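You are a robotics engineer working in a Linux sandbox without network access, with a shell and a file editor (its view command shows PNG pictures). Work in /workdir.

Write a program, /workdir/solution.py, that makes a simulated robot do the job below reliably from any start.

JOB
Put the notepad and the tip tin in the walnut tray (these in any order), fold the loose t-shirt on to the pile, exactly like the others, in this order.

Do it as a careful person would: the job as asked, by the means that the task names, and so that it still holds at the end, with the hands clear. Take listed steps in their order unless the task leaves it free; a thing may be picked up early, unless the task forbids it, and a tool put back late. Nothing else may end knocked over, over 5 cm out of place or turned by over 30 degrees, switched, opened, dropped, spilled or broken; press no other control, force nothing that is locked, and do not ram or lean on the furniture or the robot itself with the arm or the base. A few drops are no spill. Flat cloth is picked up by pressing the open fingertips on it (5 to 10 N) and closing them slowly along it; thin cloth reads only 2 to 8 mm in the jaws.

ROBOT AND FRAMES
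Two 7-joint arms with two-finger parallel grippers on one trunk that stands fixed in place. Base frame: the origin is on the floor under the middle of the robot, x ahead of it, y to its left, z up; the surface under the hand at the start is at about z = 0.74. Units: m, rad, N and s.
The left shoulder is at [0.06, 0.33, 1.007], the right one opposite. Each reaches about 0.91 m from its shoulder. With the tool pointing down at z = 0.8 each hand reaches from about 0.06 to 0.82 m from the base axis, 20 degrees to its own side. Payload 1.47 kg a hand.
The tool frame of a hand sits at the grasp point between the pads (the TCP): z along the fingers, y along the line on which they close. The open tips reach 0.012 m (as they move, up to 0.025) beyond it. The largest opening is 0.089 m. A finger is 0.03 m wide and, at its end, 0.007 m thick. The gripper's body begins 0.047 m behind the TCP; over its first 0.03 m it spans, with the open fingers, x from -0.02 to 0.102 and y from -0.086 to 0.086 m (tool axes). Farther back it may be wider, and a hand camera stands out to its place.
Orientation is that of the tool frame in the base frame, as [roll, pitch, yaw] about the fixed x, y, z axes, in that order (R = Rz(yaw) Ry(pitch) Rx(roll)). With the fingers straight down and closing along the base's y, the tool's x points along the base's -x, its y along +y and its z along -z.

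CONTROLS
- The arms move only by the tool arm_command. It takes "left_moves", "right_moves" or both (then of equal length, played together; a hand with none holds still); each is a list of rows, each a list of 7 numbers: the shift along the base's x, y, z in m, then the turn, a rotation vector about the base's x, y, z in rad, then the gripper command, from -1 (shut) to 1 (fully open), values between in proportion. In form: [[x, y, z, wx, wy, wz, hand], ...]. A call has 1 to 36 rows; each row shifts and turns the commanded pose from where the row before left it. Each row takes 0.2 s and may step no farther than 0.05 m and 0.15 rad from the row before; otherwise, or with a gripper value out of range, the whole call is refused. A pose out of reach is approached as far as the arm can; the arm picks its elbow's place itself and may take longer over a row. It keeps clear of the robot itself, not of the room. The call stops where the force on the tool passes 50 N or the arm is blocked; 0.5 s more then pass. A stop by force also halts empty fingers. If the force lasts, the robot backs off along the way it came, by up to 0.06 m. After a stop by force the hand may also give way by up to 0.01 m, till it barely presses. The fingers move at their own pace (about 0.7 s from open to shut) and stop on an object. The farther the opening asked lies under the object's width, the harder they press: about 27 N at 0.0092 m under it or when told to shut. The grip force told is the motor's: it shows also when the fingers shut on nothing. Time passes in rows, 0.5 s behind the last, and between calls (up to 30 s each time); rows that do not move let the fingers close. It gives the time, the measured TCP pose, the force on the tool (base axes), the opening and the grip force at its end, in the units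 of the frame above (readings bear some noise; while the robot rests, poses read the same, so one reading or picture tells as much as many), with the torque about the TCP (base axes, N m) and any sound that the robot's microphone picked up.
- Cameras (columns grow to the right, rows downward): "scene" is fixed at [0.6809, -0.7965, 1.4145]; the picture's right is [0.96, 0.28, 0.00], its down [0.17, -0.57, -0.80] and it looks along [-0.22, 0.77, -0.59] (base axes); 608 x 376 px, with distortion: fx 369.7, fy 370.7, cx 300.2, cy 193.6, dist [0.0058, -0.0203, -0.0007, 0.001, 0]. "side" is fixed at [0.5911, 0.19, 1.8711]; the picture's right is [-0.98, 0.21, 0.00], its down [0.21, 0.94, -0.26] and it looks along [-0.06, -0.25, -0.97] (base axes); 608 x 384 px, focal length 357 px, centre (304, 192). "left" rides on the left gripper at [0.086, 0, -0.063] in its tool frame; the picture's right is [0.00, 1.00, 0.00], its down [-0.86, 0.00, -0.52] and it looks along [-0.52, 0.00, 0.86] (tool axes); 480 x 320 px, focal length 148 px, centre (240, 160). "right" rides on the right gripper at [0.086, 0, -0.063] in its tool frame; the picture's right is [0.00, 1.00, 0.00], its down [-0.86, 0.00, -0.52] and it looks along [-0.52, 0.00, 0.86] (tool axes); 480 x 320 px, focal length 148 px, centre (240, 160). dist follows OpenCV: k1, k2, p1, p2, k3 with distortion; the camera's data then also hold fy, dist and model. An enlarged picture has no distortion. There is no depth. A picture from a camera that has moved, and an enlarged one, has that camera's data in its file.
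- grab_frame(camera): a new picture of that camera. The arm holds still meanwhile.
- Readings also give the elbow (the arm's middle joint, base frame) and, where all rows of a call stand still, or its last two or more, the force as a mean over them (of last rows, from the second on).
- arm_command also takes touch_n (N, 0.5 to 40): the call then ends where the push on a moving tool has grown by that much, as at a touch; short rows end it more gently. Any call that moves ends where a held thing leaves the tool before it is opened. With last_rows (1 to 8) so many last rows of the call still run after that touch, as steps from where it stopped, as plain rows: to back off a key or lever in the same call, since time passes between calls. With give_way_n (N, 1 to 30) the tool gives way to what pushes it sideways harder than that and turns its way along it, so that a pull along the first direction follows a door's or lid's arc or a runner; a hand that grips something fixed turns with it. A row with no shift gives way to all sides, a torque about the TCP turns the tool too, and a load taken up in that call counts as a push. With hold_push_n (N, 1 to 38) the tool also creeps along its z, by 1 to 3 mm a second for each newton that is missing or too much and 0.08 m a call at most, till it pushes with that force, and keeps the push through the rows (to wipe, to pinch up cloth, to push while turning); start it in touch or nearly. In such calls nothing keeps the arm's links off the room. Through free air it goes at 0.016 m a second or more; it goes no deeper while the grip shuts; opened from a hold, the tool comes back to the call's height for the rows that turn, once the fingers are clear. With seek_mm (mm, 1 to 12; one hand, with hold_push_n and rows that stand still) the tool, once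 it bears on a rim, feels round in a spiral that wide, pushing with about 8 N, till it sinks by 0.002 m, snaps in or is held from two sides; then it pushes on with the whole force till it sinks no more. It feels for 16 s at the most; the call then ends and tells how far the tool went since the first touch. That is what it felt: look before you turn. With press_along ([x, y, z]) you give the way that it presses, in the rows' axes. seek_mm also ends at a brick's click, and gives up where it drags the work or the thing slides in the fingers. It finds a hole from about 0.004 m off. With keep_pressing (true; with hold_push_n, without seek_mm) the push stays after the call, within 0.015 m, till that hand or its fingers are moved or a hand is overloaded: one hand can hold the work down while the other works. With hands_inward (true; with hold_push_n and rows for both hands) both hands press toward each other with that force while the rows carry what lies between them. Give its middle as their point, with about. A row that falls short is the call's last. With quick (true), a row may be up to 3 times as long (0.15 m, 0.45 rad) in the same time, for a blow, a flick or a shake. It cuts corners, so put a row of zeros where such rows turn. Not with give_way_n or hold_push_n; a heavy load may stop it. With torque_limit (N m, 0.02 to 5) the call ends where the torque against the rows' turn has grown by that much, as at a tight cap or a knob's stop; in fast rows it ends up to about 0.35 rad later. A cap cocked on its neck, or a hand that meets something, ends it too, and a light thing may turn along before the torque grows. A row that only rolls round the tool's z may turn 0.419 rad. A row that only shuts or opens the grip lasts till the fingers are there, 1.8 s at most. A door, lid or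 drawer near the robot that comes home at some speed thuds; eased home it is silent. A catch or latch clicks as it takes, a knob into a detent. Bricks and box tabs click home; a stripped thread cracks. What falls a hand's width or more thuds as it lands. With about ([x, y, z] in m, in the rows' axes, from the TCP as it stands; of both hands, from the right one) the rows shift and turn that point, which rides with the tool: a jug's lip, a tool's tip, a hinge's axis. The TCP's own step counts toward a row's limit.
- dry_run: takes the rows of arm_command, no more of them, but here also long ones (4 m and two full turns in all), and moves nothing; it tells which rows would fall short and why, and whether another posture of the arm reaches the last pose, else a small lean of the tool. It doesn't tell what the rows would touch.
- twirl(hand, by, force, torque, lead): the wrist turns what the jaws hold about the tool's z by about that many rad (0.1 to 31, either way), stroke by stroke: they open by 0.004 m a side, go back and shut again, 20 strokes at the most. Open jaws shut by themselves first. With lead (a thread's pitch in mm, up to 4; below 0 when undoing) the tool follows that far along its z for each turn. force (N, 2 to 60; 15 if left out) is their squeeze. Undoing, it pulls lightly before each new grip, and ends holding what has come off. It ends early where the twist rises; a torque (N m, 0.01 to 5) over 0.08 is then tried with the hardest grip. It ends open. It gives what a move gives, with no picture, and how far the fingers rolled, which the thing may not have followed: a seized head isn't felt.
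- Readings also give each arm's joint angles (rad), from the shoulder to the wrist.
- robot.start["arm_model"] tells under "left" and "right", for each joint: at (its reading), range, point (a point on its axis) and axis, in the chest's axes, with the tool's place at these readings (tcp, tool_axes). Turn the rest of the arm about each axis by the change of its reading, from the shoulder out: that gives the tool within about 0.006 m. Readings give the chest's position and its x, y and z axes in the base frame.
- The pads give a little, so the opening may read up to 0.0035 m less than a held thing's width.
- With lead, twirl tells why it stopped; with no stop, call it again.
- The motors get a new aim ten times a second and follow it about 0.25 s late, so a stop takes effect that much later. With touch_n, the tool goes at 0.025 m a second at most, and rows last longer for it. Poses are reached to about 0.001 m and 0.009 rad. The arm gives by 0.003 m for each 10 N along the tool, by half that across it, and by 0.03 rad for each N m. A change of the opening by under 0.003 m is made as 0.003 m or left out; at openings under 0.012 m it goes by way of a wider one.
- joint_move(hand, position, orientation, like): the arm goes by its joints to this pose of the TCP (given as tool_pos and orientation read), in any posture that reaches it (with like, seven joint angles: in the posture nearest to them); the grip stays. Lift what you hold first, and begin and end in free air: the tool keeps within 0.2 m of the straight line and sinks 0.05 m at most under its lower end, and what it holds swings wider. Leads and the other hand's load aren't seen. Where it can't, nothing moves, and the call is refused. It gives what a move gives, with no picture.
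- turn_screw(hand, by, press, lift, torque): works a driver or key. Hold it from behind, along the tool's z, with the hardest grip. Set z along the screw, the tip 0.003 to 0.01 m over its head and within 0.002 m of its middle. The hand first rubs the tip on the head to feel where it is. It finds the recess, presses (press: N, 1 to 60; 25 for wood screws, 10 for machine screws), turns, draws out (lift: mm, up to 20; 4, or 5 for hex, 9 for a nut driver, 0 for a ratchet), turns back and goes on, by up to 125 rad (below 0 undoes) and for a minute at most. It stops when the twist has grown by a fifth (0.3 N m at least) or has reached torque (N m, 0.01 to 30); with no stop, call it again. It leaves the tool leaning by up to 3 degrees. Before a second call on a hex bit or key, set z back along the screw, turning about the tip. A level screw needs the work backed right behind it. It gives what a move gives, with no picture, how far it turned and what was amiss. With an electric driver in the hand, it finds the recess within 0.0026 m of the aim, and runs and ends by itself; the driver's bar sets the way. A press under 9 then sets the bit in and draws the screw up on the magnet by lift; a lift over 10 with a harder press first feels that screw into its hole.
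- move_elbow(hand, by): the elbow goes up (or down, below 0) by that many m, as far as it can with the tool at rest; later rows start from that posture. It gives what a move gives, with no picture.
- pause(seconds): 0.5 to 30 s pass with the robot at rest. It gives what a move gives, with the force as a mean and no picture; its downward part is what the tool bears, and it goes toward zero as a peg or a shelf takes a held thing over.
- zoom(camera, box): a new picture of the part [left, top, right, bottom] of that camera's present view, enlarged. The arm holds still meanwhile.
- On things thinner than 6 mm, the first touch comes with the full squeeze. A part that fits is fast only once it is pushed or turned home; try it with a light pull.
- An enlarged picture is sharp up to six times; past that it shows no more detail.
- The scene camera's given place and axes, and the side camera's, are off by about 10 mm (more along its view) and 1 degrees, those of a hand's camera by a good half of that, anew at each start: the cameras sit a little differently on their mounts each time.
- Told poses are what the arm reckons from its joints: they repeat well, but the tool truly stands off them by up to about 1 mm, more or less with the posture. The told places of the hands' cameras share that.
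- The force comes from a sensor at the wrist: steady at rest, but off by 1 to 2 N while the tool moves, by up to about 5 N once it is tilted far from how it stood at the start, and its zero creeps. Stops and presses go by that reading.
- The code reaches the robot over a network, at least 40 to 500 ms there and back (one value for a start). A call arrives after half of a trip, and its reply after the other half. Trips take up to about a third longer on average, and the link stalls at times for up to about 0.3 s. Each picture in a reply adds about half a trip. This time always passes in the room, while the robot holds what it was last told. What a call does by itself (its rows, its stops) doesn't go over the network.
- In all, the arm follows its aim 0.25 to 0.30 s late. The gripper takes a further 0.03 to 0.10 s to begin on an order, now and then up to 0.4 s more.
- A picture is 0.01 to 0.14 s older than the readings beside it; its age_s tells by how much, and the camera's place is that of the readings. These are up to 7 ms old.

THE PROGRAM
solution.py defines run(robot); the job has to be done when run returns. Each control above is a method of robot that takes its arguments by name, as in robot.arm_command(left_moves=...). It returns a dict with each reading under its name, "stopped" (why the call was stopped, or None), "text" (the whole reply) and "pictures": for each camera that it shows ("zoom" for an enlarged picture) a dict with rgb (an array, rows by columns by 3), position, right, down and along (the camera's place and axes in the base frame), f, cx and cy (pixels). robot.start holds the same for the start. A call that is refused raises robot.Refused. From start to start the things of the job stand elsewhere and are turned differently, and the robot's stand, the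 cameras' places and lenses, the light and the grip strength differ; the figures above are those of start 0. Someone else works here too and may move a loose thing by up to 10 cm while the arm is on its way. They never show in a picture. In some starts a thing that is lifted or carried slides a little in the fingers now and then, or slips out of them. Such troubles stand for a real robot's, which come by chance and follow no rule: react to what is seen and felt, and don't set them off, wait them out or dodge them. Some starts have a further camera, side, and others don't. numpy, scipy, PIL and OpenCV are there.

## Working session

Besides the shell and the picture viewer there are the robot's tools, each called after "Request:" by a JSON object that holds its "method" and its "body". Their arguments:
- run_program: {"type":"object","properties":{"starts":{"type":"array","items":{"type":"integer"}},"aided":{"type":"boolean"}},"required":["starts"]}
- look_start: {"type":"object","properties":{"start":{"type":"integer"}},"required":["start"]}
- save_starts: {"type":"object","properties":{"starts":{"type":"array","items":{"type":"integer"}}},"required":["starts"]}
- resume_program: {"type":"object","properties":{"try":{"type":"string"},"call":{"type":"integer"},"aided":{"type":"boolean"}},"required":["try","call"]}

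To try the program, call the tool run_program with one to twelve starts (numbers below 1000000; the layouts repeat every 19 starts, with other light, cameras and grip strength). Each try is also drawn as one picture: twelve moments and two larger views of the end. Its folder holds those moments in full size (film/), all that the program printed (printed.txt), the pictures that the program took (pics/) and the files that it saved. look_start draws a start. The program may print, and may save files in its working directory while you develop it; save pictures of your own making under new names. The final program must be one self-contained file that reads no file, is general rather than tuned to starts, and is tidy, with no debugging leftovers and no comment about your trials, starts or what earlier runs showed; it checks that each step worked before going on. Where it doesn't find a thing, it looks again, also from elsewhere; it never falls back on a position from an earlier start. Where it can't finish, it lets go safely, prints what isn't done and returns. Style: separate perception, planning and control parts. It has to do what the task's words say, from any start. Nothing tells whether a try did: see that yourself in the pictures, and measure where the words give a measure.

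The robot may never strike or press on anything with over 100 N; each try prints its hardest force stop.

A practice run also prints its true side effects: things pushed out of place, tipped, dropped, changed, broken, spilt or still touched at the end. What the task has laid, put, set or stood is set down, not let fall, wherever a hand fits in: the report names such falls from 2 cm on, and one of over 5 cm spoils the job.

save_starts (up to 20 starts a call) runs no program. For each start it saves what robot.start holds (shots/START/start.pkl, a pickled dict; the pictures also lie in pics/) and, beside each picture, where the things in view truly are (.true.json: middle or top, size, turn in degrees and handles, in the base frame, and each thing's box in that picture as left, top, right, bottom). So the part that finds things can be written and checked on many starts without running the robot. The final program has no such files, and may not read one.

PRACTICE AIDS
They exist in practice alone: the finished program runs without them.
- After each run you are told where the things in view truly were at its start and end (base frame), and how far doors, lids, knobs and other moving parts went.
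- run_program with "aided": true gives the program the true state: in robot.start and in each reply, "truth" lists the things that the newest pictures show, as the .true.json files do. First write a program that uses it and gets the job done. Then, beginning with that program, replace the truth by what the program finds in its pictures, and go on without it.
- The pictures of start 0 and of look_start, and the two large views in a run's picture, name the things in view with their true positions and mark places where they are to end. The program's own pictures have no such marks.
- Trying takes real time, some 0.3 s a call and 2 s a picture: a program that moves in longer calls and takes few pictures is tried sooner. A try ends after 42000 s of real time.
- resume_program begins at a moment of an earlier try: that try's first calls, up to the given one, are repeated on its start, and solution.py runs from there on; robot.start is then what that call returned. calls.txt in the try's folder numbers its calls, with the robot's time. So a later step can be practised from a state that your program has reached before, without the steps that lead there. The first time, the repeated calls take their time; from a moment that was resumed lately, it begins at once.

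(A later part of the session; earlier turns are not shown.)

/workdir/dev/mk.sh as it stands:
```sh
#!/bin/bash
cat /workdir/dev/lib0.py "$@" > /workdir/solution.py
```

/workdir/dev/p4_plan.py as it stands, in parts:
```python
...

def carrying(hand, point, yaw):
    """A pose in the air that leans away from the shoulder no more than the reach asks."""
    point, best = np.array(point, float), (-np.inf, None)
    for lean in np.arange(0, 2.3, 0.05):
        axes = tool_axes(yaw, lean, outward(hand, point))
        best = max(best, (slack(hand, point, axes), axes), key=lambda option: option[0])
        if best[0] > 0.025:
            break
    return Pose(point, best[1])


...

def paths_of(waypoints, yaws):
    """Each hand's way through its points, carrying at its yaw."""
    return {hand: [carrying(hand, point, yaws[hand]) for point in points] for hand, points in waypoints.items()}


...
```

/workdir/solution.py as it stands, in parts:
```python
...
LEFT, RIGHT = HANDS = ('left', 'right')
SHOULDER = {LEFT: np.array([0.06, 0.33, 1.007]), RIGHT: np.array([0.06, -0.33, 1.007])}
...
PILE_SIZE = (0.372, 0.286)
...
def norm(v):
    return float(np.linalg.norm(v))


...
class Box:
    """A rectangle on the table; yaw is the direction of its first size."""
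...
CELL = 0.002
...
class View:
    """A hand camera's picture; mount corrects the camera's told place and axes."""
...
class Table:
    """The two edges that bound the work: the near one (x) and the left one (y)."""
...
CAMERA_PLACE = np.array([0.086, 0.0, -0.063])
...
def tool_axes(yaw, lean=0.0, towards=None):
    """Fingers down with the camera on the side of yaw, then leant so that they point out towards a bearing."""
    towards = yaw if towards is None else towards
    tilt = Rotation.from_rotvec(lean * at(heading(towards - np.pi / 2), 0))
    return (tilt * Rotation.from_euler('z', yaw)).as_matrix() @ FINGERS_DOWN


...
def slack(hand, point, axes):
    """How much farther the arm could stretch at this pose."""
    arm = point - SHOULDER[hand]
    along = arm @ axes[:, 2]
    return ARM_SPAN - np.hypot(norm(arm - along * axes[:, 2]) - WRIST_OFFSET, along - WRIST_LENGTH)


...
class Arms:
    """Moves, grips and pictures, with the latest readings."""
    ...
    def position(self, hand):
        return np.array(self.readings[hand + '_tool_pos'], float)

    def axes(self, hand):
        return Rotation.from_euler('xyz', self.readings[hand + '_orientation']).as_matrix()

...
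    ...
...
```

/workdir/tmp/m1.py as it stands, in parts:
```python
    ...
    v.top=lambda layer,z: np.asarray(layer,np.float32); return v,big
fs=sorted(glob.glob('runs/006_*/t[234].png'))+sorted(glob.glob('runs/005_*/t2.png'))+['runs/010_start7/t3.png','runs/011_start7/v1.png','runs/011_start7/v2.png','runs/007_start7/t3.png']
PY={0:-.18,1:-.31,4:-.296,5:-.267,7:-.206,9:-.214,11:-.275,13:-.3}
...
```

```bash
        """Run rows whose last number is the opening; tells whether a touch that was asked for ended them."""
        for first in range(0, max(map(len, rows.values())), 36):
            batch = {hand: own[first:first + 36] for hand, own in rows.items()}
            self.opening.update({hand: own[-1][6] for hand, own in batch.items()})
            moves = {hand + '_moves': [[*row[:6], grip_command(row[6])] for row in own] for hand, own in batch.items()}
            stopped = self.call('arm_command', **moves, **options)['stopped']
            if stopped and 'touch_n' not in options:
                raise Mishap(f'a move ended early ({stopped})')
            if stopped:
                return True
        return False

    def follow(self, paths, pace=STEADY, **options):
        if pace[0] > 0.05:
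            options['quick'] = True
        return self.play(self.rows(paths, pace), **options)

    def go(self, hand, *path, pace=STEADY, **options):
        return self.follow({hand: path}, pace, **options)

    def feel_down(self, hand, most):
        """Lower the hand until it, or what it holds, touches something."""
        return self.go(hand, self.raised(hand, -most), pace=CREEP, touch_n=3.5)

    def arrive(self, poses):
        """Make sure that the hands have got to these poses."""
        def off():
            return max(norm(self.position(hand) - pose.position) for hand, pose in poses.items())

        if off() > 0.005:
            self.follow({hand: [pose] for hand, pose in poses.items()})
        if off() > 0.015:
            raise Mishap('a hand did not get to its place')

    def pinch(self, stances, surface=TABLE_Z, opening=0.04):
        """Press the open fingertips on the cloth and close them slowly along it."""
        if None in stances.values():
            raise Mishap('the cloth is out of reach')
        poses = {hand: stance.pose(surface + 0.005, opening) for hand, stance in stances.items()}
        self.follow({hand: [pose.shifted(0.05 * UP - 0.08 * pose.axes[:, 2], opening), pose.shifted(0.05 * UP)]
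                     for hand, pose in poses.items()}, FREE)
        self.follow({hand: [pose] for hand, pose in poses.items()})
        self.arrive(poses)
        self.play({hand: [[0.0] * 6 + [w] for w in np.linspace(opening, 0, 6)] for hand in poses}, hold_push_n=7.5)

    def holding(self, hands, least=ONE_LAYER):
        return all(self.width(hand) > least for hand in hands)

    def expect_cloth(self, hands, least=ONE_LAYER):
        if not self.holding(hands, least):
            raise Mishap('the cloth is not in the fingers')

    def stretch(self, most, force=2.5):
        """Draw the hands apart till the cloth between them is taut; gives their distance."""
        apart = unit(self.position(LEFT) - self.position(RIGHT)) * most / 2
        self.follow({LEFT: [Pose(self.position(LEFT) + apart)], RIGHT: [Pose(self.position(RIGHT) - apart)]},
                    (0.005, 0.05), touch_n=force)
        self.expect_cloth(HANDS)
        return self.span()

    def release(self, hands, opening=0.04):
        """Open the fingers and draw them out of the cloth."""
        self.follow({hand: [Pose(opening=opening)] * 3 + [self.raised(hand, 0.05).shifted(-0.05 * self.axes(hand)[:, 2])]
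                     for hand in hands})


E
cat > dev/p6_job.py <<'E'
# ----------------------------------------------------------------------------
# The job: getting to know the table, and the small things
# ----------------------------------------------------------------------------

class Bench:
    """What is known of the table, the pile and the tray, and the looks that tell it."""

    def __init__(self, arms):
        self.arms, self.pile_top = arms, TABLE_Z + 0.04
        for hand in (RIGHT, LEFT):
            arms.park(hand)
        self.pile = self.search(lambda view: find_pile(view, self.pile_top), 'the pile', (0.5, -0.2))
        self.calibrate()
        self.find_pile()
        self.table = find_table(arms.look(LEFT, None), self.pile)

    def search(self, find, what, place, hand=RIGHT, height=0.52):
        """Look for something from over a place, and then from elsewhere."""
        for shift, higher in (((0, 0), 0), ((-0.1, 0.12), 0.06), ((0.08, -0.12), -0.06), ((0, 0.25), 0.08)):
            self.arms.go(hand, looking(hand, np.add(place, shift), height + higher), pace=FREE)
            found = find(self.arms.look(hand))
            if found is not None:
                return found
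        raise Mishap(f'{what} is not to be seen')

    def find_pile(self):
        self.pile = self.search(lambda view: find_pile(view, self.pile_top), 'the pile', self.pile.centre)

    def find_tray(self):
        return self.search(lambda view: find_tray(view, self.pile), 'the tray', self.pile.point(0.2))

    def item_in(self, view, item):
        """The item's rectangle and the height of what it stands on, or None."""
        on_pile = find_item(view, item, self.pile.beyond(GRID) < 0.05, self.pile_top)
        if on_pile is not None and self.pile.beyond(on_pile.centre) < 0:
            return on_pile, self.pile_top
        beside = find_item(view, item, self.pile.beyond(GRID) < 0.3, TABLE_Z + TRAY_FLOOR / 2)
        return None if beside is None else (beside, TABLE_Z)

    def find_item(self, item):
        return self.search(lambda view: self.item_in(view, item), 'the ' + item.name, self.pile.point(0.12))

    def calibrate(self):
        """Correct both hand cameras' mounts from several looks at the tin and the tray."""
        arms = self.arms
        for _ in range(2):
            box, floor = self.find_item(TIN)
            marks = {'tin': at(box.centre, floor + TIN.height / 2), 'tray': at(self.find_tray().centre, TABLE_Z)}
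            views = []
            for hand in (RIGHT, LEFT):
                for pose in calibration_poses(hand, marks['tin']):
                    arms.go(hand, pose, pace=FREE)
                    views.append(arms.look(hand))
                arms.park(hand)
                views.append(arms.look(hand, None))
            sightings = [(view, name, pixel) for view in views
                         for name, pixel in (('tin', sight_tin(view, marks['tin'])), ('tray', sight_tray(view, self.pile)))
                         if pixel is not None]
            if len(sightings) >= 10:
                mounts, _, misses = calibrate(sightings, marks)
                trace('calibration', len(sightings), np.percentile(misses, [50, 85, 100]), mounts)  # DEV
                if np.percentile(misses, 85) < 2:
                    arms.mounts = mounts
                    return


class Stowing:
    """Takes the small things from the pile to the tray with the right hand."""

    def __init__(self, arms, bench):
        self.arms, self.bench = arms, bench

    def is_in(self, tray, box, item):
        rim = [box.centre + item.width / 2 * heading(a) for a in np.arange(8) * np.pi / 4]
        return tray.beyond(rim if item is TIN else box.corners()).max() < 0.004

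    def stow(self, item):
        """Tells whether the item is seen in the tray in the end."""
        for tries_left in range(5, -1, -1):
            try:
                tray = self.bench.find_tray()
                box, floor = self.bench.find_item(item)
                trace(item.name, box, floor, tray)  # DEV
                if self.is_in(tray, box, item):
                    return True
                if tries_left:
                    self.put(item, tray, *self.pick(item, tray, box, floor))
            except Mishap as mishap:
                print(f'{item.name}: {mishap}')
                self.let_go()
        return False

    def place_in(self, tray, item):
        """The stance for setting the item down, as near to its place in the tray as the arm gets."""
        for nearer in np.linspace(0, (TRAY_SIZE[0] - item.length) / 2 - 0.012, 3):
            stance = stance_at(RIGHT, tray.point(-nearer, item.place), tray.yaw, most_turn=0.2, most_lean=0.85)
            if stance:
                return stance
        return Stance(tray.point(-nearer, item.place), tray.yaw, 0.95)

    def pick(self, item, tray, box, floor):
        """Grip the item, leaning as the tray will ask; gives that lean and the TCP's height over the item's foot."""
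        arms, opening = self.arms, item.width + 0.028
        goal = self.place_in(tray, item)
        for _ in range(4):
            stance = Stance(box.centre, goal.yaw if item is TIN else half_turn(box.yaw), goal.lean)
            over = stance.pose(floor + item.height + 0.008, opening)
            arms.go(RIGHT, over.shifted(-0.1 * over.axes[:, 2], opening), pace=FREE)
            seen, floor = self.bench.item_in(arms.look(RIGHT), item) or self.bench.find_item(item)
            moved, box = norm(seen.centre - box.centre), seen
            if moved < 0.015:
                break
        stance = Stance(box.centre, goal.yaw if item is TIN else half_turn(box.yaw), goal.lean)
        arms.go(RIGHT, stance.pose(floor + item.height + 0.008, opening))
        touched = arms.feel_down(RIGHT, item.height + 0.022)
        found = arms.position(RIGHT)[2] - tip_drop(stance.lean, opening)
        trace('floor', found, touched, box)  # DEV
        if found > floor + 0.01:
            raise Mishap('a finger came down on something')
        grip = stance.pose(found + 0.004, item.width)
        arms.go(RIGHT, Pose(grip.position), *[Pose(opening=item.width - 0.007)] * 3)
        self.expect(item)
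        return stance.lean, grip.position[2] - found

    def expect(self, item):
        if abs(self.arms.width(RIGHT) - item.width) > 0.005:
            raise Mishap('it is not in the fingers')

    def put(self, item, tray, lean, stand):
        """Carry the item low over the pile and set it down on the tray's floor."""
        arms = self.arms
        carry = self.bench.pile_top + 0.01 + stand
        start = Pose(at(arms.position(RIGHT), carry), arms.axes(RIGHT))
        arms.go(RIGHT, start)
        for _ in range(3):
            self.expect(item)
            seen = find_tray(arms.look(LEFT, None), self.bench.pile)
            if seen is not None and norm(seen.centre - tray.centre) > 0.012:
                tray = seen
            goal = self.place_in(tray, item)
            arms.go(RIGHT, Pose(at(goal.xy, carry), tool_axes(goal.yaw, lean)))
            self.expect(item)
            arms.feel_down(RIGHT, carry - stand - TABLE_Z + 0.008)
            foot = arms.position(RIGHT)[2] - stand
            trace('foot', foot)  # DEV
            if foot < TABLE_Z + TRAY_FLOOR + 0.011:
                arms.go(RIGHT, *[Pose(opening=item.width + 0.012)] * 3, arms.raised(RIGHT, 0.09))
                return
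            arms.go(RIGHT, Pose(at(goal.xy, carry)), start)
        raise Mishap("it does not get down to the tray's floor")

    def let_go(self):
        """Set down what the hand may still hold, and get clear."""
        arms = self.arms
        try:
            if arms.width(RIGHT) > arms.opening[RIGHT] + 0.002:
                arms.feel_down(RIGHT, 0.06)
            arms.go(RIGHT, *[Pose(opening=arms.width(RIGHT) + 0.012)] * 3, arms.raised(RIGHT, 0.1))
        except Mishap as mishap:
            print(f'letting go: {mishap}')


E
cat > dev/p7_fold.py <<'E'
# ----------------------------------------------------------------------------
# The job: the shirt
# ----------------------------------------------------------------------------

NEAR, FAR = 1, -1
FOLD_WIDTH = 0.278
CROSS_FOLD = 0.365  # from the collar's peaks
FOLD_BEYOND_PINCH = 0.01
LAY_Z = TABLE_Z + 0.043
# A tuck lifts the fold's line inward till the flap hangs free, and lays it back over the flap: (inward, height).
TUCK_PATH = ((0.06, 0.175), (0.24, 0.27), (0.17, 0.135), (0.04, 0.055), (-0.015, 0.043))


class Folding:
    """Spreads the shirt to the left of the pile, folds it and lays it on the pile."""

    def __init__(self, arms, bench):
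        self.arms, self.bench = arms, bench
        self.on_pile = False

    @property
    def near(self):
        return self.bench.table.near

    @property
    def beside(self):
        """The y at which the free part of the table begins."""
        return max(corner[1] for corner in self.bench.pile.corners()) - 0.005

    def fold(self):
        """Tells whether the shirt lies neatly on the pile in the end."""
        for _ in range(ROUNDS):
            try:
                shirt = self.lay_flat()
                shirt = self.tuck(shirt, NEAR)
                shirt = self.tuck(shirt, FAR)
                self.lay_on_pile(shirt)
                return True
            except Mishap as mishap:
                print(f't-shirt: {mishap}')
                self.let_go()
        return False

    def let_go(self):
        """Lower what the hands hold to the table, open them and get clear."""
        arms = self.arms
        try:
            high = [hand for hand in HANDS if arms.opening[hand] == 0 and arms.position(hand)[2] > TABLE_Z + 0.15]
            if high:
                places = {RIGHT: self.beside + 0.15, LEFT: self.beside + 0.45}
                arms.follow({hand: [carrying(hand, (self.near + 0.25, places[hand], TABLE_Z + 0.12), ALONG_X)]
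                             for hand in high})
        except Mishap as mishap:
            print(f'letting go: {mishap}')
        try:
            arms.release(HANDS, 0.06)
        except Mishap as mishap:
            print(f'letting go: {mishap}')

    def see(self):
        """Look at the cloth from over the free part of the table."""
        arms, bench = self.arms, self.bench
        middle = (self.near + 0.3, self.beside + 0.38)
        arms.follow({LEFT: [looking(LEFT, middle, 0.6)], RIGHT: [looking(RIGHT, bench.pile.centre, 0.5)]}, FREE)
        view = arms.look(LEFT)
        cloth = find_cloth(view, bench.pile)
        keep(self, 'see', view, cloth)  # DEV
        return cloth

    # Spreading

    def lay_flat(self):
        """Bring the shirt to lie flat and face up, with its hem to the left."""
        cloth = self.see()
        if cloth is None:
            raise Mishap('it is not to be seen')
        self.take_tip(cloth.centre + (0, 0.3))
        self.lay_by_side(self.hold_side())
        shirt = self.body_in(self.see())
        if shirt is None or not shirt.face_up():
            raise Mishap('it does not lie flat')
        return shirt

    def body_in(self, cloth):
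        shirt = cloth and find_collar(cloth)
        if shirt:
            shirt = shirt.fitted(COLLAR | shoulder_part(FAR, 0.2) | side_part(FAR) | HEM, 1.0)
        trace_shirt(self, shirt)  # DEV
        return shirt

    def take_tip(self, near):
        """Pinch a pointed end of the cloth with the left hand."""
        arms, bench = self.arms, self.bench
        for _ in range(3):
            cloth = self.see()
            stance = cloth and tip_to_take(cloth, bench.table, near)
            if stance:
                place = (cloth.centre + stance.xy) / 2
                cloth = bench.search(lambda view: find_cloth(view, bench.pile, TABLE_Z + 0.008), 'it', place, LEFT, 0.48)
                stance = tip_to_take(cloth, bench.table, near)
            trace('tip', stance)  # DEV
            arms.pinch({LEFT: stance}, opening=0.045)
            if arms.holding([LEFT]):
                return
            arms.release([LEFT])
        raise Mishap('no end of it could be pinched')

    def draw_line(self):
        """Hang the shirt from the left hand, and lay it out so that its lowest end lies near the pile."""
        arms, x, y = self.arms, self.near + 0.2, self.beside + 0.14
        arms.follow({LEFT: [arms.raised(LEFT, 0.09)] + [carrying(LEFT, point, ALONG_X) for point in
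                                                        ((x, y + 0.1, 1.3), (x, y + 0.05, 1.62), (x, y, 1.55))],
                     RIGHT: [Pose(), looking(RIGHT, self.bench.pile.centre, 0.5)]}, BRISK)
        arms.go(LEFT, carrying(LEFT, (x, y + 0.58, 0.98), ALONG_X))
        arms.expect_cloth([LEFT])

    def take_far_end(self):
        """Pinch the end of the laid-out cloth with the right hand."""
        arms, bench = self.arms, self.bench
        for _ in range(3):
            view = arms.look(RIGHT)
            cloth = find_cloth(view, bench.pile, TABLE_Z + 0.01)
            keep(self, 'line', view, cloth)  # DEV
            if cloth is None:
                break
            inner = GRID[(depth_in(cloth.mask) > 0.018) & (GRID[..., 0] > self.near + 0.03)]
            arms.pinch({RIGHT: stance_at(RIGHT, inner[np.argmin(inner[:, 1])], ALONG_X)}, opening=0.055)
            if arms.holding([RIGHT]):
                return
            arms.release([RIGHT])
            arms.go(RIGHT, looking(RIGHT, bench.pile.centre, 0.5), pace=FREE)
        raise Mishap('its far end could not be pinched')

    def lay_diagonal(self):
        """Stretch the shirt between both hands and lay it away from the robot; the right hand lets go."""
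        arms, yaws = self.arms, {LEFT: ALONG_X, RIGHT: ALONG_X}
        shoulder_reach = SHOULDER[RIGHT][1] + reach_left(RIGHT, self.near, TABLE_Z + 0.04, 0.83)
        y = min(self.beside + 0.03, shoulder_reach - 0.35, self.bench.table.left - 0.92)
        x, gap = self.near + 0.08, min(arms.span(), 0.7)
        lift = paths_of({RIGHT: [(x, y + 0.03, 1.25)], LEFT: [(x, y + 0.03 + gap, 1.25)]}, yaws)
        arms.follow({RIGHT: [arms.raised(RIGHT, 0.06)] + lift[RIGHT], LEFT: [Pose()] + lift[LEFT]}, BRISK)
        length = arms.stretch(0.85 - gap) - 0.015
        z = LAY_Z + (0.015 if y > self.beside else 0.045)
        end = min(self.near + (0.44 if y > self.beside else 0.41), farthest_x(RIGHT, y, z), farthest_x(LEFT, y + length, z))
        trace('diagonal', length, y, end)  # DEV
        arms.follow(paths_of({RIGHT: [(end - 0.37, y, 1.17), (end, y, z)],
                              LEFT: [(end - 0.37, y + length, 1.17), (end, y + length, z)]}, yaws))
        cuff = arms.position(RIGHT)[:2]
        arms.release([RIGHT], 0.06)
        return cuff

    def hold_side(self):
        """With a hem corner in the left hand, get the shoulder of the same side into the right; gives that hand's twist."""
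        arms = self.arms
        for _ in range(HANGS):
            self.draw_line()
            self.take_far_end()
            cuff = self.lay_diagonal()
            arms.go(RIGHT, looking(RIGHT, cuff + (-0.22, 0.27), 0.5), pace=FREE)
            view = arms.look(RIGHT)
            cloth = find_cloth(view, self.bench.pile)
            shirt = cloth and find_collar(cloth)
            keep(self, 'diag', view, cloth)  # DEV
            if shirt:
                across, down = shirt.locate(arms.position(LEFT)[:2])
                side = NEAR if across > 0 else FAR
                trace('left at', across, down, 'shoulder', shirt.shows(shoulder_part(side, 0.25)), shirt.face_up())  # DEV
                if norm((abs(across) - SHIRT_HALF_WIDTH, down - SHIRT_LENGTH)) < 0.13 and shirt.shows(shoulder_part(side, 0.25)) > 0.8:
                    stance = stance_at(RIGHT, shirt.point(side * SIDE_HOLD, shoulder_down(SIDE_HOLD) + 0.02), bearing(shirt.down))
                    trace('shoulder', stance)  # DEV
                    arms.pinch({RIGHT: stance})
                    if arms.holding([RIGHT]):
                        return stance.yaw - bearing(shirt.down)
                    arms.release([RIGHT])
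            arms.go(RIGHT, looking(RIGHT, self.bench.pile.centre, 0.5), pace=FREE)
        raise Mishap('it does not open out')

    def lay_by_side(self, twist):
        """Hang the shirt by one side and draw it down towards the robot, so that it lies flat."""
        arms, y = self.arms, self.beside + 0.1
        yaws = {RIGHT: ALONG_X + twist, LEFT: ALONG_X + 0.5}
        gap = min(arms.span() - 0.04, 0.54)
        x = self.near + 0.25
        lift = paths_of({RIGHT: [(x, y, 1.3)], LEFT: [(x, y + gap, 1.35)]}, yaws)
        arms.follow({hand: [arms.raised(hand, 0.06)] + lift[hand] for hand in HANDS}, BRISK)
        length = arms.stretch(0.66 - gap) - 0.012
        start = min(self.near + 0.54, farthest_x(RIGHT, y, 1.2), farthest_x(LEFT, y + length, 1.25))
        end = self.near + 0.07
        trace('side', length, start, end)  # DEV
        # (share of the way out, the right hand's height, how much higher and nearer the left one is)
        steps = ((0.97, 1.29, 0.05, 0), (0.97, 1.17, 0.05, 0), (0.55, 0.97, 0.04, 0.02), (0.07, LAY_Z + 0.01, 0.015, 0.04),
                 (0, LAY_Z, 0, 0.045))
        arms.follow(paths_of({RIGHT: [(end + s * (start - end), y, z) for s, z, _, _ in steps],
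                              LEFT: [(end + s * (start - end) - dx, y + length, z + dz) for s, z, dz, dx in steps]}, yaws))
        arms.expect_cloth(HANDS)
        arms.release(HANDS)

    # Folding

    def tuck(self, shirt, side):
        """Fold one side under along the shirt's length."""
        arms, mask = self.arms, shirt.cloth.mask
        widths = np.array([FOLD_WIDTH, FOLD_WIDTH - 0.012])
        folds = widths / 2
        if side == FAR:
            made = np.array([run_length(mask, shirt.point(0, down), shirt.across) for down in (0.1, 0.62)])
            trace('near fold', made)  # DEV
            folds = folds + np.clip(0.7 * (folds - made), -0.015, 0.015)
        top, bottom = side * (folds - FOLD_BEYOND_PINCH)
        hem = shirt.point(bottom, 0.6)
        places = {RIGHT: shirt.point(top, shoulder_down(top) + 0.022),
                  LEFT: hem + (run_length(mask, hem, shirt.down) - 0.022) * shirt.down}
        stances = {hand: stance_at(hand, places[hand], bearing(shirt.down)) for hand in HANDS}
        trace('tuck', top, bottom, stances)  # DEV
        arms.pinch(stances)
        arms.follow({hand: [arms.raised(hand, 0.03)] for hand in HANDS})
        arms.expect_cloth(HANDS)
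        line = places[LEFT] - places[RIGHT]
        extra = arms.stretch(0.04, 1.5) - 0.006 - norm(line)
        trace('extra', extra)  # DEV
        places = {hand: places[hand] + sign * extra / 2 * unit(line) for hand, sign in ((LEFT, 1), (RIGHT, -1))}
        inward = side * heading(bearing(line) - np.pi / 2)
        arms.follow(paths_of({hand: [at(places[hand] + s * inward, TABLE_Z + z) for s, z in TUCK_PATH] for hand in HANDS},
                             {hand: stances[hand].yaw for hand in HANDS}))
        arms.expect_cloth(HANDS)
        arms.release(HANDS)
        cloth = self.see()
        shirt = self.body_in(cloth) if side == NEAR else cloth and find_collar(cloth)
        if shirt is None:
            raise Mishap('a tuck spoilt it')
        return shirt

    def strip_in(self, cloth, rough):
        """The rectangle of the tucked shirt near a rough one, centred on the middle of its hem and facing that way."""
        box = centred(cloth.mask, rough, np.linspace(-0.2, 0.24, 12))
        return Box(box.point(run_length(cloth.mask, box.centre, heading(box.yaw))), box.size, box.yaw)

    def cross_stances(self, cloth, strip, to_fold, shift=0.0):
        """Where the hands pinch the strip across its middle: just inside its two folded sides."""
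        (near,), (far,) = edges_of(cloth.mask, strip, [-to_fold])
        places = {LEFT: strip.point(-to_fold, 0.035 - far), RIGHT: strip.point(-to_fold, near - 0.035)}
        return {hand: stance_at(hand, place - (0, shift), strip.yaw - np.pi / 2, most_turn=0.5, most_lean=0.45)
                for hand, place in places.items()}

    def draw_nearer(self, shirt, by):
        """Draw the strip by its shoulders towards the pile."""
        arms = self.arms
        places = {LEFT: shirt.point(-0.11, 0.05), RIGHT: shirt.point(0.11, 0.05)}
        stances = {hand: stance_at(hand, place, bearing(shirt.down) - np.pi / 2) for hand, place in places.items()}
        arms.pinch(stances)
        z = self.bench.pile_top + 0.048
        arms.follow(paths_of({hand: [at(place - (0, 0.01), z), at(place - (0, by), z)] for hand, place in places.items()},
                             {hand: stances[hand].yaw for hand in HANDS}))
        arms.release(HANDS)

    def lay_on_pile(self, shirt):
        """Lift the strip across its middle and lay it on the pile, with the hem's half underneath."""
        arms, bench, cloth = self.arms, self.bench, shirt.cloth
        before = arms.look(RIGHT)
        pile = bench.pile = find_pile(before, bench.pile_top) or bench.pile
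        keep(self, 'before', before, None)  # DEV
        strip = self.strip_in(cloth, Box(shirt.point(0, 0.36), (SHIRT_LENGTH, FOLD_WIDTH), bearing(shirt.down)))
        to_fold = (strip.centre - shirt.origin) @ heading(strip.yaw) - CROSS_FOLD
        trace('strip', strip, to_fold, 'collar', (shirt.origin - strip.centre) @ heading(strip.yaw + np.pi / 2), edges_of(cloth.mask, strip, -np.arange(0.6, 0, -0.08)))  # DEV
        shift = next((s for s in np.arange(0, 0.35, 0.02) if all(self.cross_stances(cloth, strip, to_fold, s).values())), 0)
        if shift:
            self.draw_nearer(shirt, shift + 0.03)
            cloth = self.see()
            strip = self.strip_in(cloth, Box(strip.point(-0.28) - (0, shift + 0.03), strip.size, strip.yaw))
        for _ in range(3):
            stances = self.cross_stances(cloth, strip, to_fold)
            trace('cross', shift, stances)  # DEV
            arms.pinch(stances, TABLE_Z + 0.003, 0.05)
            arms.follow({hand: [arms.raised(hand, 0.02)] for hand in HANDS})
            if arms.holding(HANDS, TWO_LAYERS):
                break
            arms.release(HANDS, 0.05)
            cloth = self.see()
            strip = self.strip_in(cloth, Box(strip.point(-0.28), strip.size, strip.yaw))
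        middle, line = (stances[LEFT].xy + stances[RIGHT].xy) / 2, stances[LEFT].xy - stances[RIGHT].xy
        begin, end = bearing(line), pile.yaw + np.pi / 2

        def carry(steps, gap):
            paths = {}
            for hand, sign, keeps in ((LEFT, 1, 1), (RIGHT, -1, 0.85)):
                paths[hand] = [carrying(hand, at(xy + sign * gap / 2 * heading(angle), z), stances[hand].yaw + keeps * (angle - begin))
                               for xy, z, angle in steps]
            arms.follow(paths)

        hang = bench.pile_top + 0.41
        carry([(middle, TABLE_Z + 0.11, begin), (middle - (0, 0.05), 1.05, begin + 0.1), (middle - (0, 0.13), hang, begin + 0.5)], norm(line))
        gap = arms.stretch(0.05, 1.5) - 0.008
        out = min(0.21, farthest_x(LEFT, pile.point(0.2, gap / 2)[1], hang, 0.895) - pile.point(0, gap / 2)[0])
        trace('gap', gap, out)  # DEV
        self.on_pile = True
        carry([((middle + pile.point(0.15)) / 2 - (0, 0.07), hang, end - 0.2), (pile.point(out), hang - 0.01, end)], gap)
        carry([(pile.point(min(out, 0.185)), hang - 0.06, end), (pile.point(-0.11), bench.pile_top + 0.08, end),
               (pile.point(-0.17), bench.pile_top + 0.045, end)], gap)
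        arms.release(HANDS)
        self.see()
        keep(self, 'after', arms.look(RIGHT), None)  # DEV


def run(robot):
    arms = Arms(robot)
    undone = [f'the {TIN.name} in the tray', f'the {NOTEPAD.name} in the tray', 'the t-shirt folded on the pile']
    try:
        bench = Bench(arms)
        trace(bench.pile, bench.table)  # DEV
        stowing = Stowing(arms, bench)
        for item in (TIN, NOTEPAD):
            if stowing.stow(item):
                undone.remove(f'the {item.name} in the tray')
        if Folding(arms, bench).fold():
            undone.pop()
    except Mishap as mishap:
        print(mishap)
    print('Not done: ' + ', '.join(undone) if undone else 'Done.')
E
cat > dev/p8_dev.py <<'E'


ROUNDS, HANGS, SIDE_HOLD = 1, 3, 0.195
import time, pickle
np.set_printoptions(precision=3, suppress=True, linewidth=250, legacy='1.25')
LOG = open('log.txt', 'w'); T0 = time.time(); COUNT = [0, 0]
def trace(*a):
    import re
    print('   ', re.sub(r'(\d\.\d{4})\d+', r'\1', ' '.join(map(str, a))).replace('array', '').replace('\n', ''), file=LOG, flush=True)
def trace_call(arms, control, r):
    COUNT[0] += 1
    if control in ('zoom', 'grab_frame'): return
    odd = [l[:200] for l in r['text'].split('\n') if 'reach' in l or 'sound' in l]
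    st = r['stopped'] or ''
    print(f"{COUNT[0]} [{time.time()-T0:.0f}s t={r.get('t')}]", 'touch' if 'as was asked' in st else st, *odd,
          *[f"| {np.round(arms.position(h),3).tolist()} w{arms.width(h):.4f} f{arms.readings[h+'_ft_force']}" for h in HANDS], file=LOG, flush=True)
def truth(arms):
    return next((t for t in arms.readings.get('truth') or [] if t['name'] == 'staff t-shirt'), None)
def keep(job, tag, view, cloth):
    COUNT[1] += 1
    trace('KEEP', COUNT[1], tag, 'call', COUNT[0], truth(job.arms))
    pickle.dump(dict(tag=tag, hand=view.hand, picture=dict(view.picture), mounts=job.arms.mounts, pile=vars(job.bench.pile), table=vars(job.bench.table), truth=job.arms.readings.get('truth'), call=COUNT[0]), open(f'k{COUNT[1]:02d}_{tag}.pkl', 'wb'))
def trace_shirt(job, s):
    if s: trace('shirt', s.origin, s.frame.T, 'up', s.face_up(), 'collar %.2f far shoulder %.2f far side %.2f hem %.2f' % (s.shows(COLLAR), s.shows(shoulder_part(FAR, 0.2)), s.shows(side_part(FAR)), s.shows(HEM & (abs(ACROSS) < 0.12))))
E
cat > dev/build.sh <<'E'
#!/bin/bash
cd /workdir/dev
if [ "$1" = final ]; then cat p[0-7]_*.py | grep -v '# DEV$' > ../solution.py
else cat p[0-8]_*.py "$@" > ../solution.py; fi
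python3 -m py_compile ../solution.py; wc -l ../solution.py
E
chmod +x dev/build.sh; dev/build.sh; python3 tmp/f1.py | grep -v miss | cut -c1-150; python3 -m pyflakes solution.py 2>&1 | head
```

```text
1268 ../solution.py
     0,1,0 2,0 -1,-3,0 | 1,1,1 3,0 -4,-2,0 | 2,0,1 4,-1 -1,-2,-1 | 1,0,0 2,3 -2,-2,-2 | 2,-1,1 3,-1 -3,-3,1
     0,2,0 3,2 0,1,-1 | 0,0,0 3,0 -1,0,-1 | 1,0,-1 3,-1 2,0,-1 | 0,-1,-1 3,3 1,0,-1 | -2,0,0 3,0 -1,-1,0
     -3,1,0 3,1 -3,-1,1 | -4,0,0 2,0 -3,-2,0 | -2,2,0 2,0 1,0,0 | -2,1,0 1,2 0,-1,-1 | -2,1,0 3,-1 -1,-2,1
     -1,0,0 0,1 0,0,1 | -1,0,-1 2,0 -3,-1,1 | 0,-1,0 2,-1 0,0,0 | -1,0,0 2,0 0,-1,0 | -2,0,0 2,0 -1,-1,1
     1,1,0 2,-1 -4,-1,0 | 0,3,0 1,1 -5,-1,0 | 1,1,0 2,-1 -1,1,1 | 0,2,1 0,1 -4,-2,0 | -1,1,0 1,-1 -4,0,0
     -3,1,1 2,2 -4,-1,1 | -2,1,0 2,2 -4,-1,1 | -2,1,0 3,0 -1,-1,2 | -2,1,0 2,4 -2,0,1 | -2,0,0 2,2 -3,-2,1
     1,1,0 2,1 0,2,1 | 1,0,-1 3,1 -3,2,0 | 2,0,-1 2,0 0,2,0 | 2,0,0 3,3 -1,1,1 | 1,0,0 3,-1 -3,1,0
     1,-1,0 0,1 -1,-1,0 | 1,0,0 2,1 -5,-1,0 | 1,1,0 2,-1 -2,0,-1 | 1,0,0 1,2 -2,-1,0 | 0,0,0 2,0 -3,-1,-1
     -1,-1,0 1,1 -3,-3,1 | 0,-1,0 2,1 -3,-2,0 | 0,-1,0 2,-1 -1,-1,0 | -2,-2,0 1,-1 -2,-2,1 | 0,-1,0 1,1 -3,-2,1
     0,1,0 0,2 -2,2,-1 | -1,-1,0 1,1 -5,0,0 | 1,1,0 0,1 -2,2,0 | -1,-1,0 1,3 -3,1,0 | -1,-1,0 0,1 -5,1,0
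     1,-4,0 1,4 0,-3,2 | 1,-1,0 3,3 -2,-2,2 | 1,-1,0 4,-2 2,-3,0 | 0,-2,0 2,2 0,-2,1 | 1,-2,0 3,1 -1,-3,1
     0,-1,0 3,-1 -2,-2,-1 | -1,-1,0 3,-2 -4,-2,1 | 1,-1,0 4,-2 -1,-1,-1 | 1,0,0 2,1 -2,-1,0 | 1,-1,0 3,0 -3,-2,0
python3.13: No module named pyflakes
```

```bash
cd /workdir/tmp; cat > mock.py <<'E'
import sys, os
os.chdir('/workdir/tmp/mk')
exec(open('/workdir/solution.py').read())
R='/workdir/runs/'
class Mock:
    class Refused(Exception): pass
    def __init__(s, d):
        s.p={h:np.array([0.36,SHOULDER[h][1],1.3]) for h in HANDS}; s.R={h:tool_axes(0,0.5) for h in HANDS}; s.w={h:0.089 for h in HANDS}; s.t=0; s.d=d
        s.start=s.reply(); s.state=0
    def reply(s,**k):
        r=dict(stopped=None,text='',t=round(s.t,1))
        for h in HANDS: r.update({h+'_tool_pos':s.p[h].tolist(),h+'_orientation':Rotation.from_matrix(s.R[h]).as_euler('xyz').tolist(),h+'_width':max(s.w[h],0.007),h+'_ft_force':[0,0,0]})
        r.update(k); return r
    def joint_move(s,hand,position,orientation,like): s.p[hand]=np.array(position); s.R[hand]=Rotation.from_euler('xyz',orientation).as_matrix(); return s.reply()
    def arm_command(s,left_moves=None,right_moves=None,quick=False,touch_n=None,hold_push_n=None,**k):
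        rows={h:m for h,m in ((LEFT,left_moves),(RIGHT,right_moves)) if m}; n=len(next(iter(rows.values()))); assert all(len(m)==n for m in rows.values()) and n<=36
        was=dict(s.w); worst={h:1 for h in rows}; stop=None
        for i in range(n):
            for h,m in rows.items():
                r=np.array(m[i]); assert norm(r[:3])<=0.05*(3 if quick else 1) and norm(r[3:6])<=0.15*(3 if quick else 1)
                s.p[h]=s.p[h]+r[:3]; s.R[h]=Rotation.from_rotvec(r[3:6]).as_matrix()@s.R[h]; s.w[h]=(r[6]+1)/2*0.089
                worst[h]=min(worst[h],slack(h,s.p[h],s.R[h]))
            s.t+=0.2
            if touch_n and len(rows)==2 and (i>=n*0.45): stop='as was asked'; break
        s.t+=0.9
        for h in rows:
            if worst[h]<0.002: print('  short',COUNT[0]+1,h,round(worst[h],3),s.p[h].round(2))
        if any(was[h]==0 and s.w[h]>0 for h in rows) or (s.state==0 and s.p[LEFT][2]>1.5): s.state+=1
        return s.reply(stopped=stop)
    def zoom(s,camera,box):
        f=['005_start7/t2.png','006_start7/t1.png','006_start7/t2.png','010_start7/t3.png','011_start7/v1.png','011_start7/v2.png','011_start7/v2.png','011_start7/v2.png'][s.state]
        im=cv2.imread(R+f)[:,:,::-1]; A=s.R[camera]; k=480/(box[2]-box[0])
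        p=dict(position=s.p[camera]+A@CAMERA_PLACE,right=A@[0,1,0],down=A@[-0.856,0,-0.517],along=A@[-0.517,0,0.856],f=148*k,cx=(240-box[0])*k,cy=(160-box[1])*k,rgb=np.zeros((320,480,3),np.uint8))
        v=View(camera,p,np.zeros(6)); c=np.array([1.2+s.d[0],1.25+s.d[1],0.744])-v.position
        p['rgb']=cv2.warpPerspective(im,v.matrix@np.column_stack([(0,-CELL,0),(-CELL,0,0),c]),(480,320))
        return s.reply(pictures={'zoom':p})
for d in ((0,0),(0,0.217),(0.1,0.03),(0.1,-0.055),(-0.1,0.24),(-0.1,-0.09)):
    print(d); COUNT[:]=[0,0]; m=Mock(d); a=Arms(m); b=Bench.__new__(Bench); b.arms=a; b.pile_top=0.78
    b.pile=Box(np.array([0.52,-0.205])+d,PILE_SIZE,0.04); b.table=Table(0.278+d[0],0.88+d[1]+0.05)
    print(Folding(a,b).fold(), m.t)
E
mkdir -p mk; python3 mock.py; grep -v '^[0-9]' mk/log.txt | cut -c1-260 | head -24
```

```text
(0, 0)
True 114.40000000000074
(0, 0.217)
  short 17 left -0.008 [0.36 0.77 1.25]
t-shirt: the cloth is out of reach
False 52.30000000000011
(0.1, 0.03)
t-shirt: the cloth is out of reach
  short 57 left -0.049 [0.6  0.33 1.36]
False 104.10000000000062
(0.1, -0.055)
  short 13 right -0.002 [0.68 0.04 0.82]
  short 40 right -0.004 [ 0.7  -0.01  0.82]
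True 117.80000000000081
(-0.1, 0.24)
  short 17 left -0.005 [0.26 0.8  1.25]
t-shirt: the cloth is out of reach
False 52.10000000000011
(-0.1, -0.09)
True 113.60000000000073
    KEEP 1 see call 2 None
    KEEP 2 see call 4 None
    tip Stance(xy=([0.658, 0.643]), yaw=0.2926, lean=0.0)
    KEEP 3 line call 12 None
    diagonal 0.7194 -0.0296 0.718
    KEEP 4 diag call 21 None
    left at 0.2155 0.5642 shoulder 1.0 True
    shoulder Stance(xy=([0.381, 0.334]), yaw=0.7707, lean=0.2012)
    side 0.5509 0.8180 0.3480
    KEEP 5 see call 30 None
    shirt [ 0.504 -0.008] [[-1.002  0.019] [-0.029  1.   ]] up True collar 1.00 far shoulder 1.00 far side 1.00 hem 1.00
    tuck 0.129 0.1230 {'left': Stance(xy=([0.361, 0.657]), yaw=1.5994, lean=0.0), 'right': Stance(xy=([0.373, 0.046]), yaw=1.5994, lean=0.0)}
    extra 0.0239
    KEEP 6 see call 39 None
    shirt [ 0.478 -0.006] [[-1.002  0.011] [-0.033  1.007]] up True collar 0.98 far shoulder 1.00 far side 1.00 hem 1.00
    near fold [0.148 0.123]
    tuck -0.1227 -0.13 {'left': Stance(xy=([0.587, 0.656]), yaw=1.6032, lean=0.0), 'right': Stance(xy=([0.599, 0.043]), yaw=1.6032, lean=0.0)}
    extra 0.0259
    KEEP 7 see call 48 None
    KEEP 8 before call 49 None
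    strip Box(centre=([0.486, 0.682]), size=(0.68, 0.278), yaw=1.5846) 0.3220 collar -0.0037 [[0.158 0.149 0.142 0.137 0.136 0.135 0.136 0.13 ] [0.161 0.15  0.143 0.138 0.133 0.134 0.138 0.137]]
    cross 0.0 {'left': Stance(xy=([0.593, 0.361]), yaw=0.0138, lean=0.0), 'right': Stance(xy=([0.39 , 0.358]), yaw=0.1138, lean=0.4373)}
    gap 0.2283 0.21
    KEEP 9 see call 60 None
```

```bash
cd /workdir; python3 - <<'E'
import re
def sub(f,a,b,n=1):
    s=open('dev/'+f).read(); assert s.count(a)>=1,(f,a); open('dev/'+f,'w').write(s.replace(a,b))
sub('p4_plan.py','def carrying(hand, point, yaw):','def carrying(hand, point, yaw, spare=0.025):')
sub('p4_plan.py','if best[0] > 0.025:','if best[0] > spare:')
sub('p4_plan.py','def paths_of(waypoints, yaws):','def paths_of(waypoints, yaws, spare=0.025):')
sub('p4_plan.py','carrying(hand, point, yaws[hand])','carrying(hand, point, yaws[hand], spare)')
sub('p7_fold.py','1.25)]}, yaws)','1.25)]}, yaws, 0.07)')
sub('p7_fold.py','1.35)]}, yaws)','1.35)]}, yaws, 0.05)')
E
cat > dev/ed.py <<'E'
def sub(f,a,b):
    import glob
    f=glob.glob(f'/workdir/dev/p{f}_*.py')[0]
    s=open(f).read(); assert s.count(a)==1,(f,s.count(a),a); open(f,'w').write(s.replace(a,b))
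def between(f,a,b,new):
    import glob
    f=glob.glob(f'/workdir/dev/p{f}_*.py')[0]
    s=open(f).read(); assert s.count(a)==1,(f,s.count(a),a); i=s.index(a); j=s.index(b,i) if b else len(s); open(f,'w').write(s[:i]+new+s[j:])
E
dev/build.sh
```

```text
1268 ../solution.py
```

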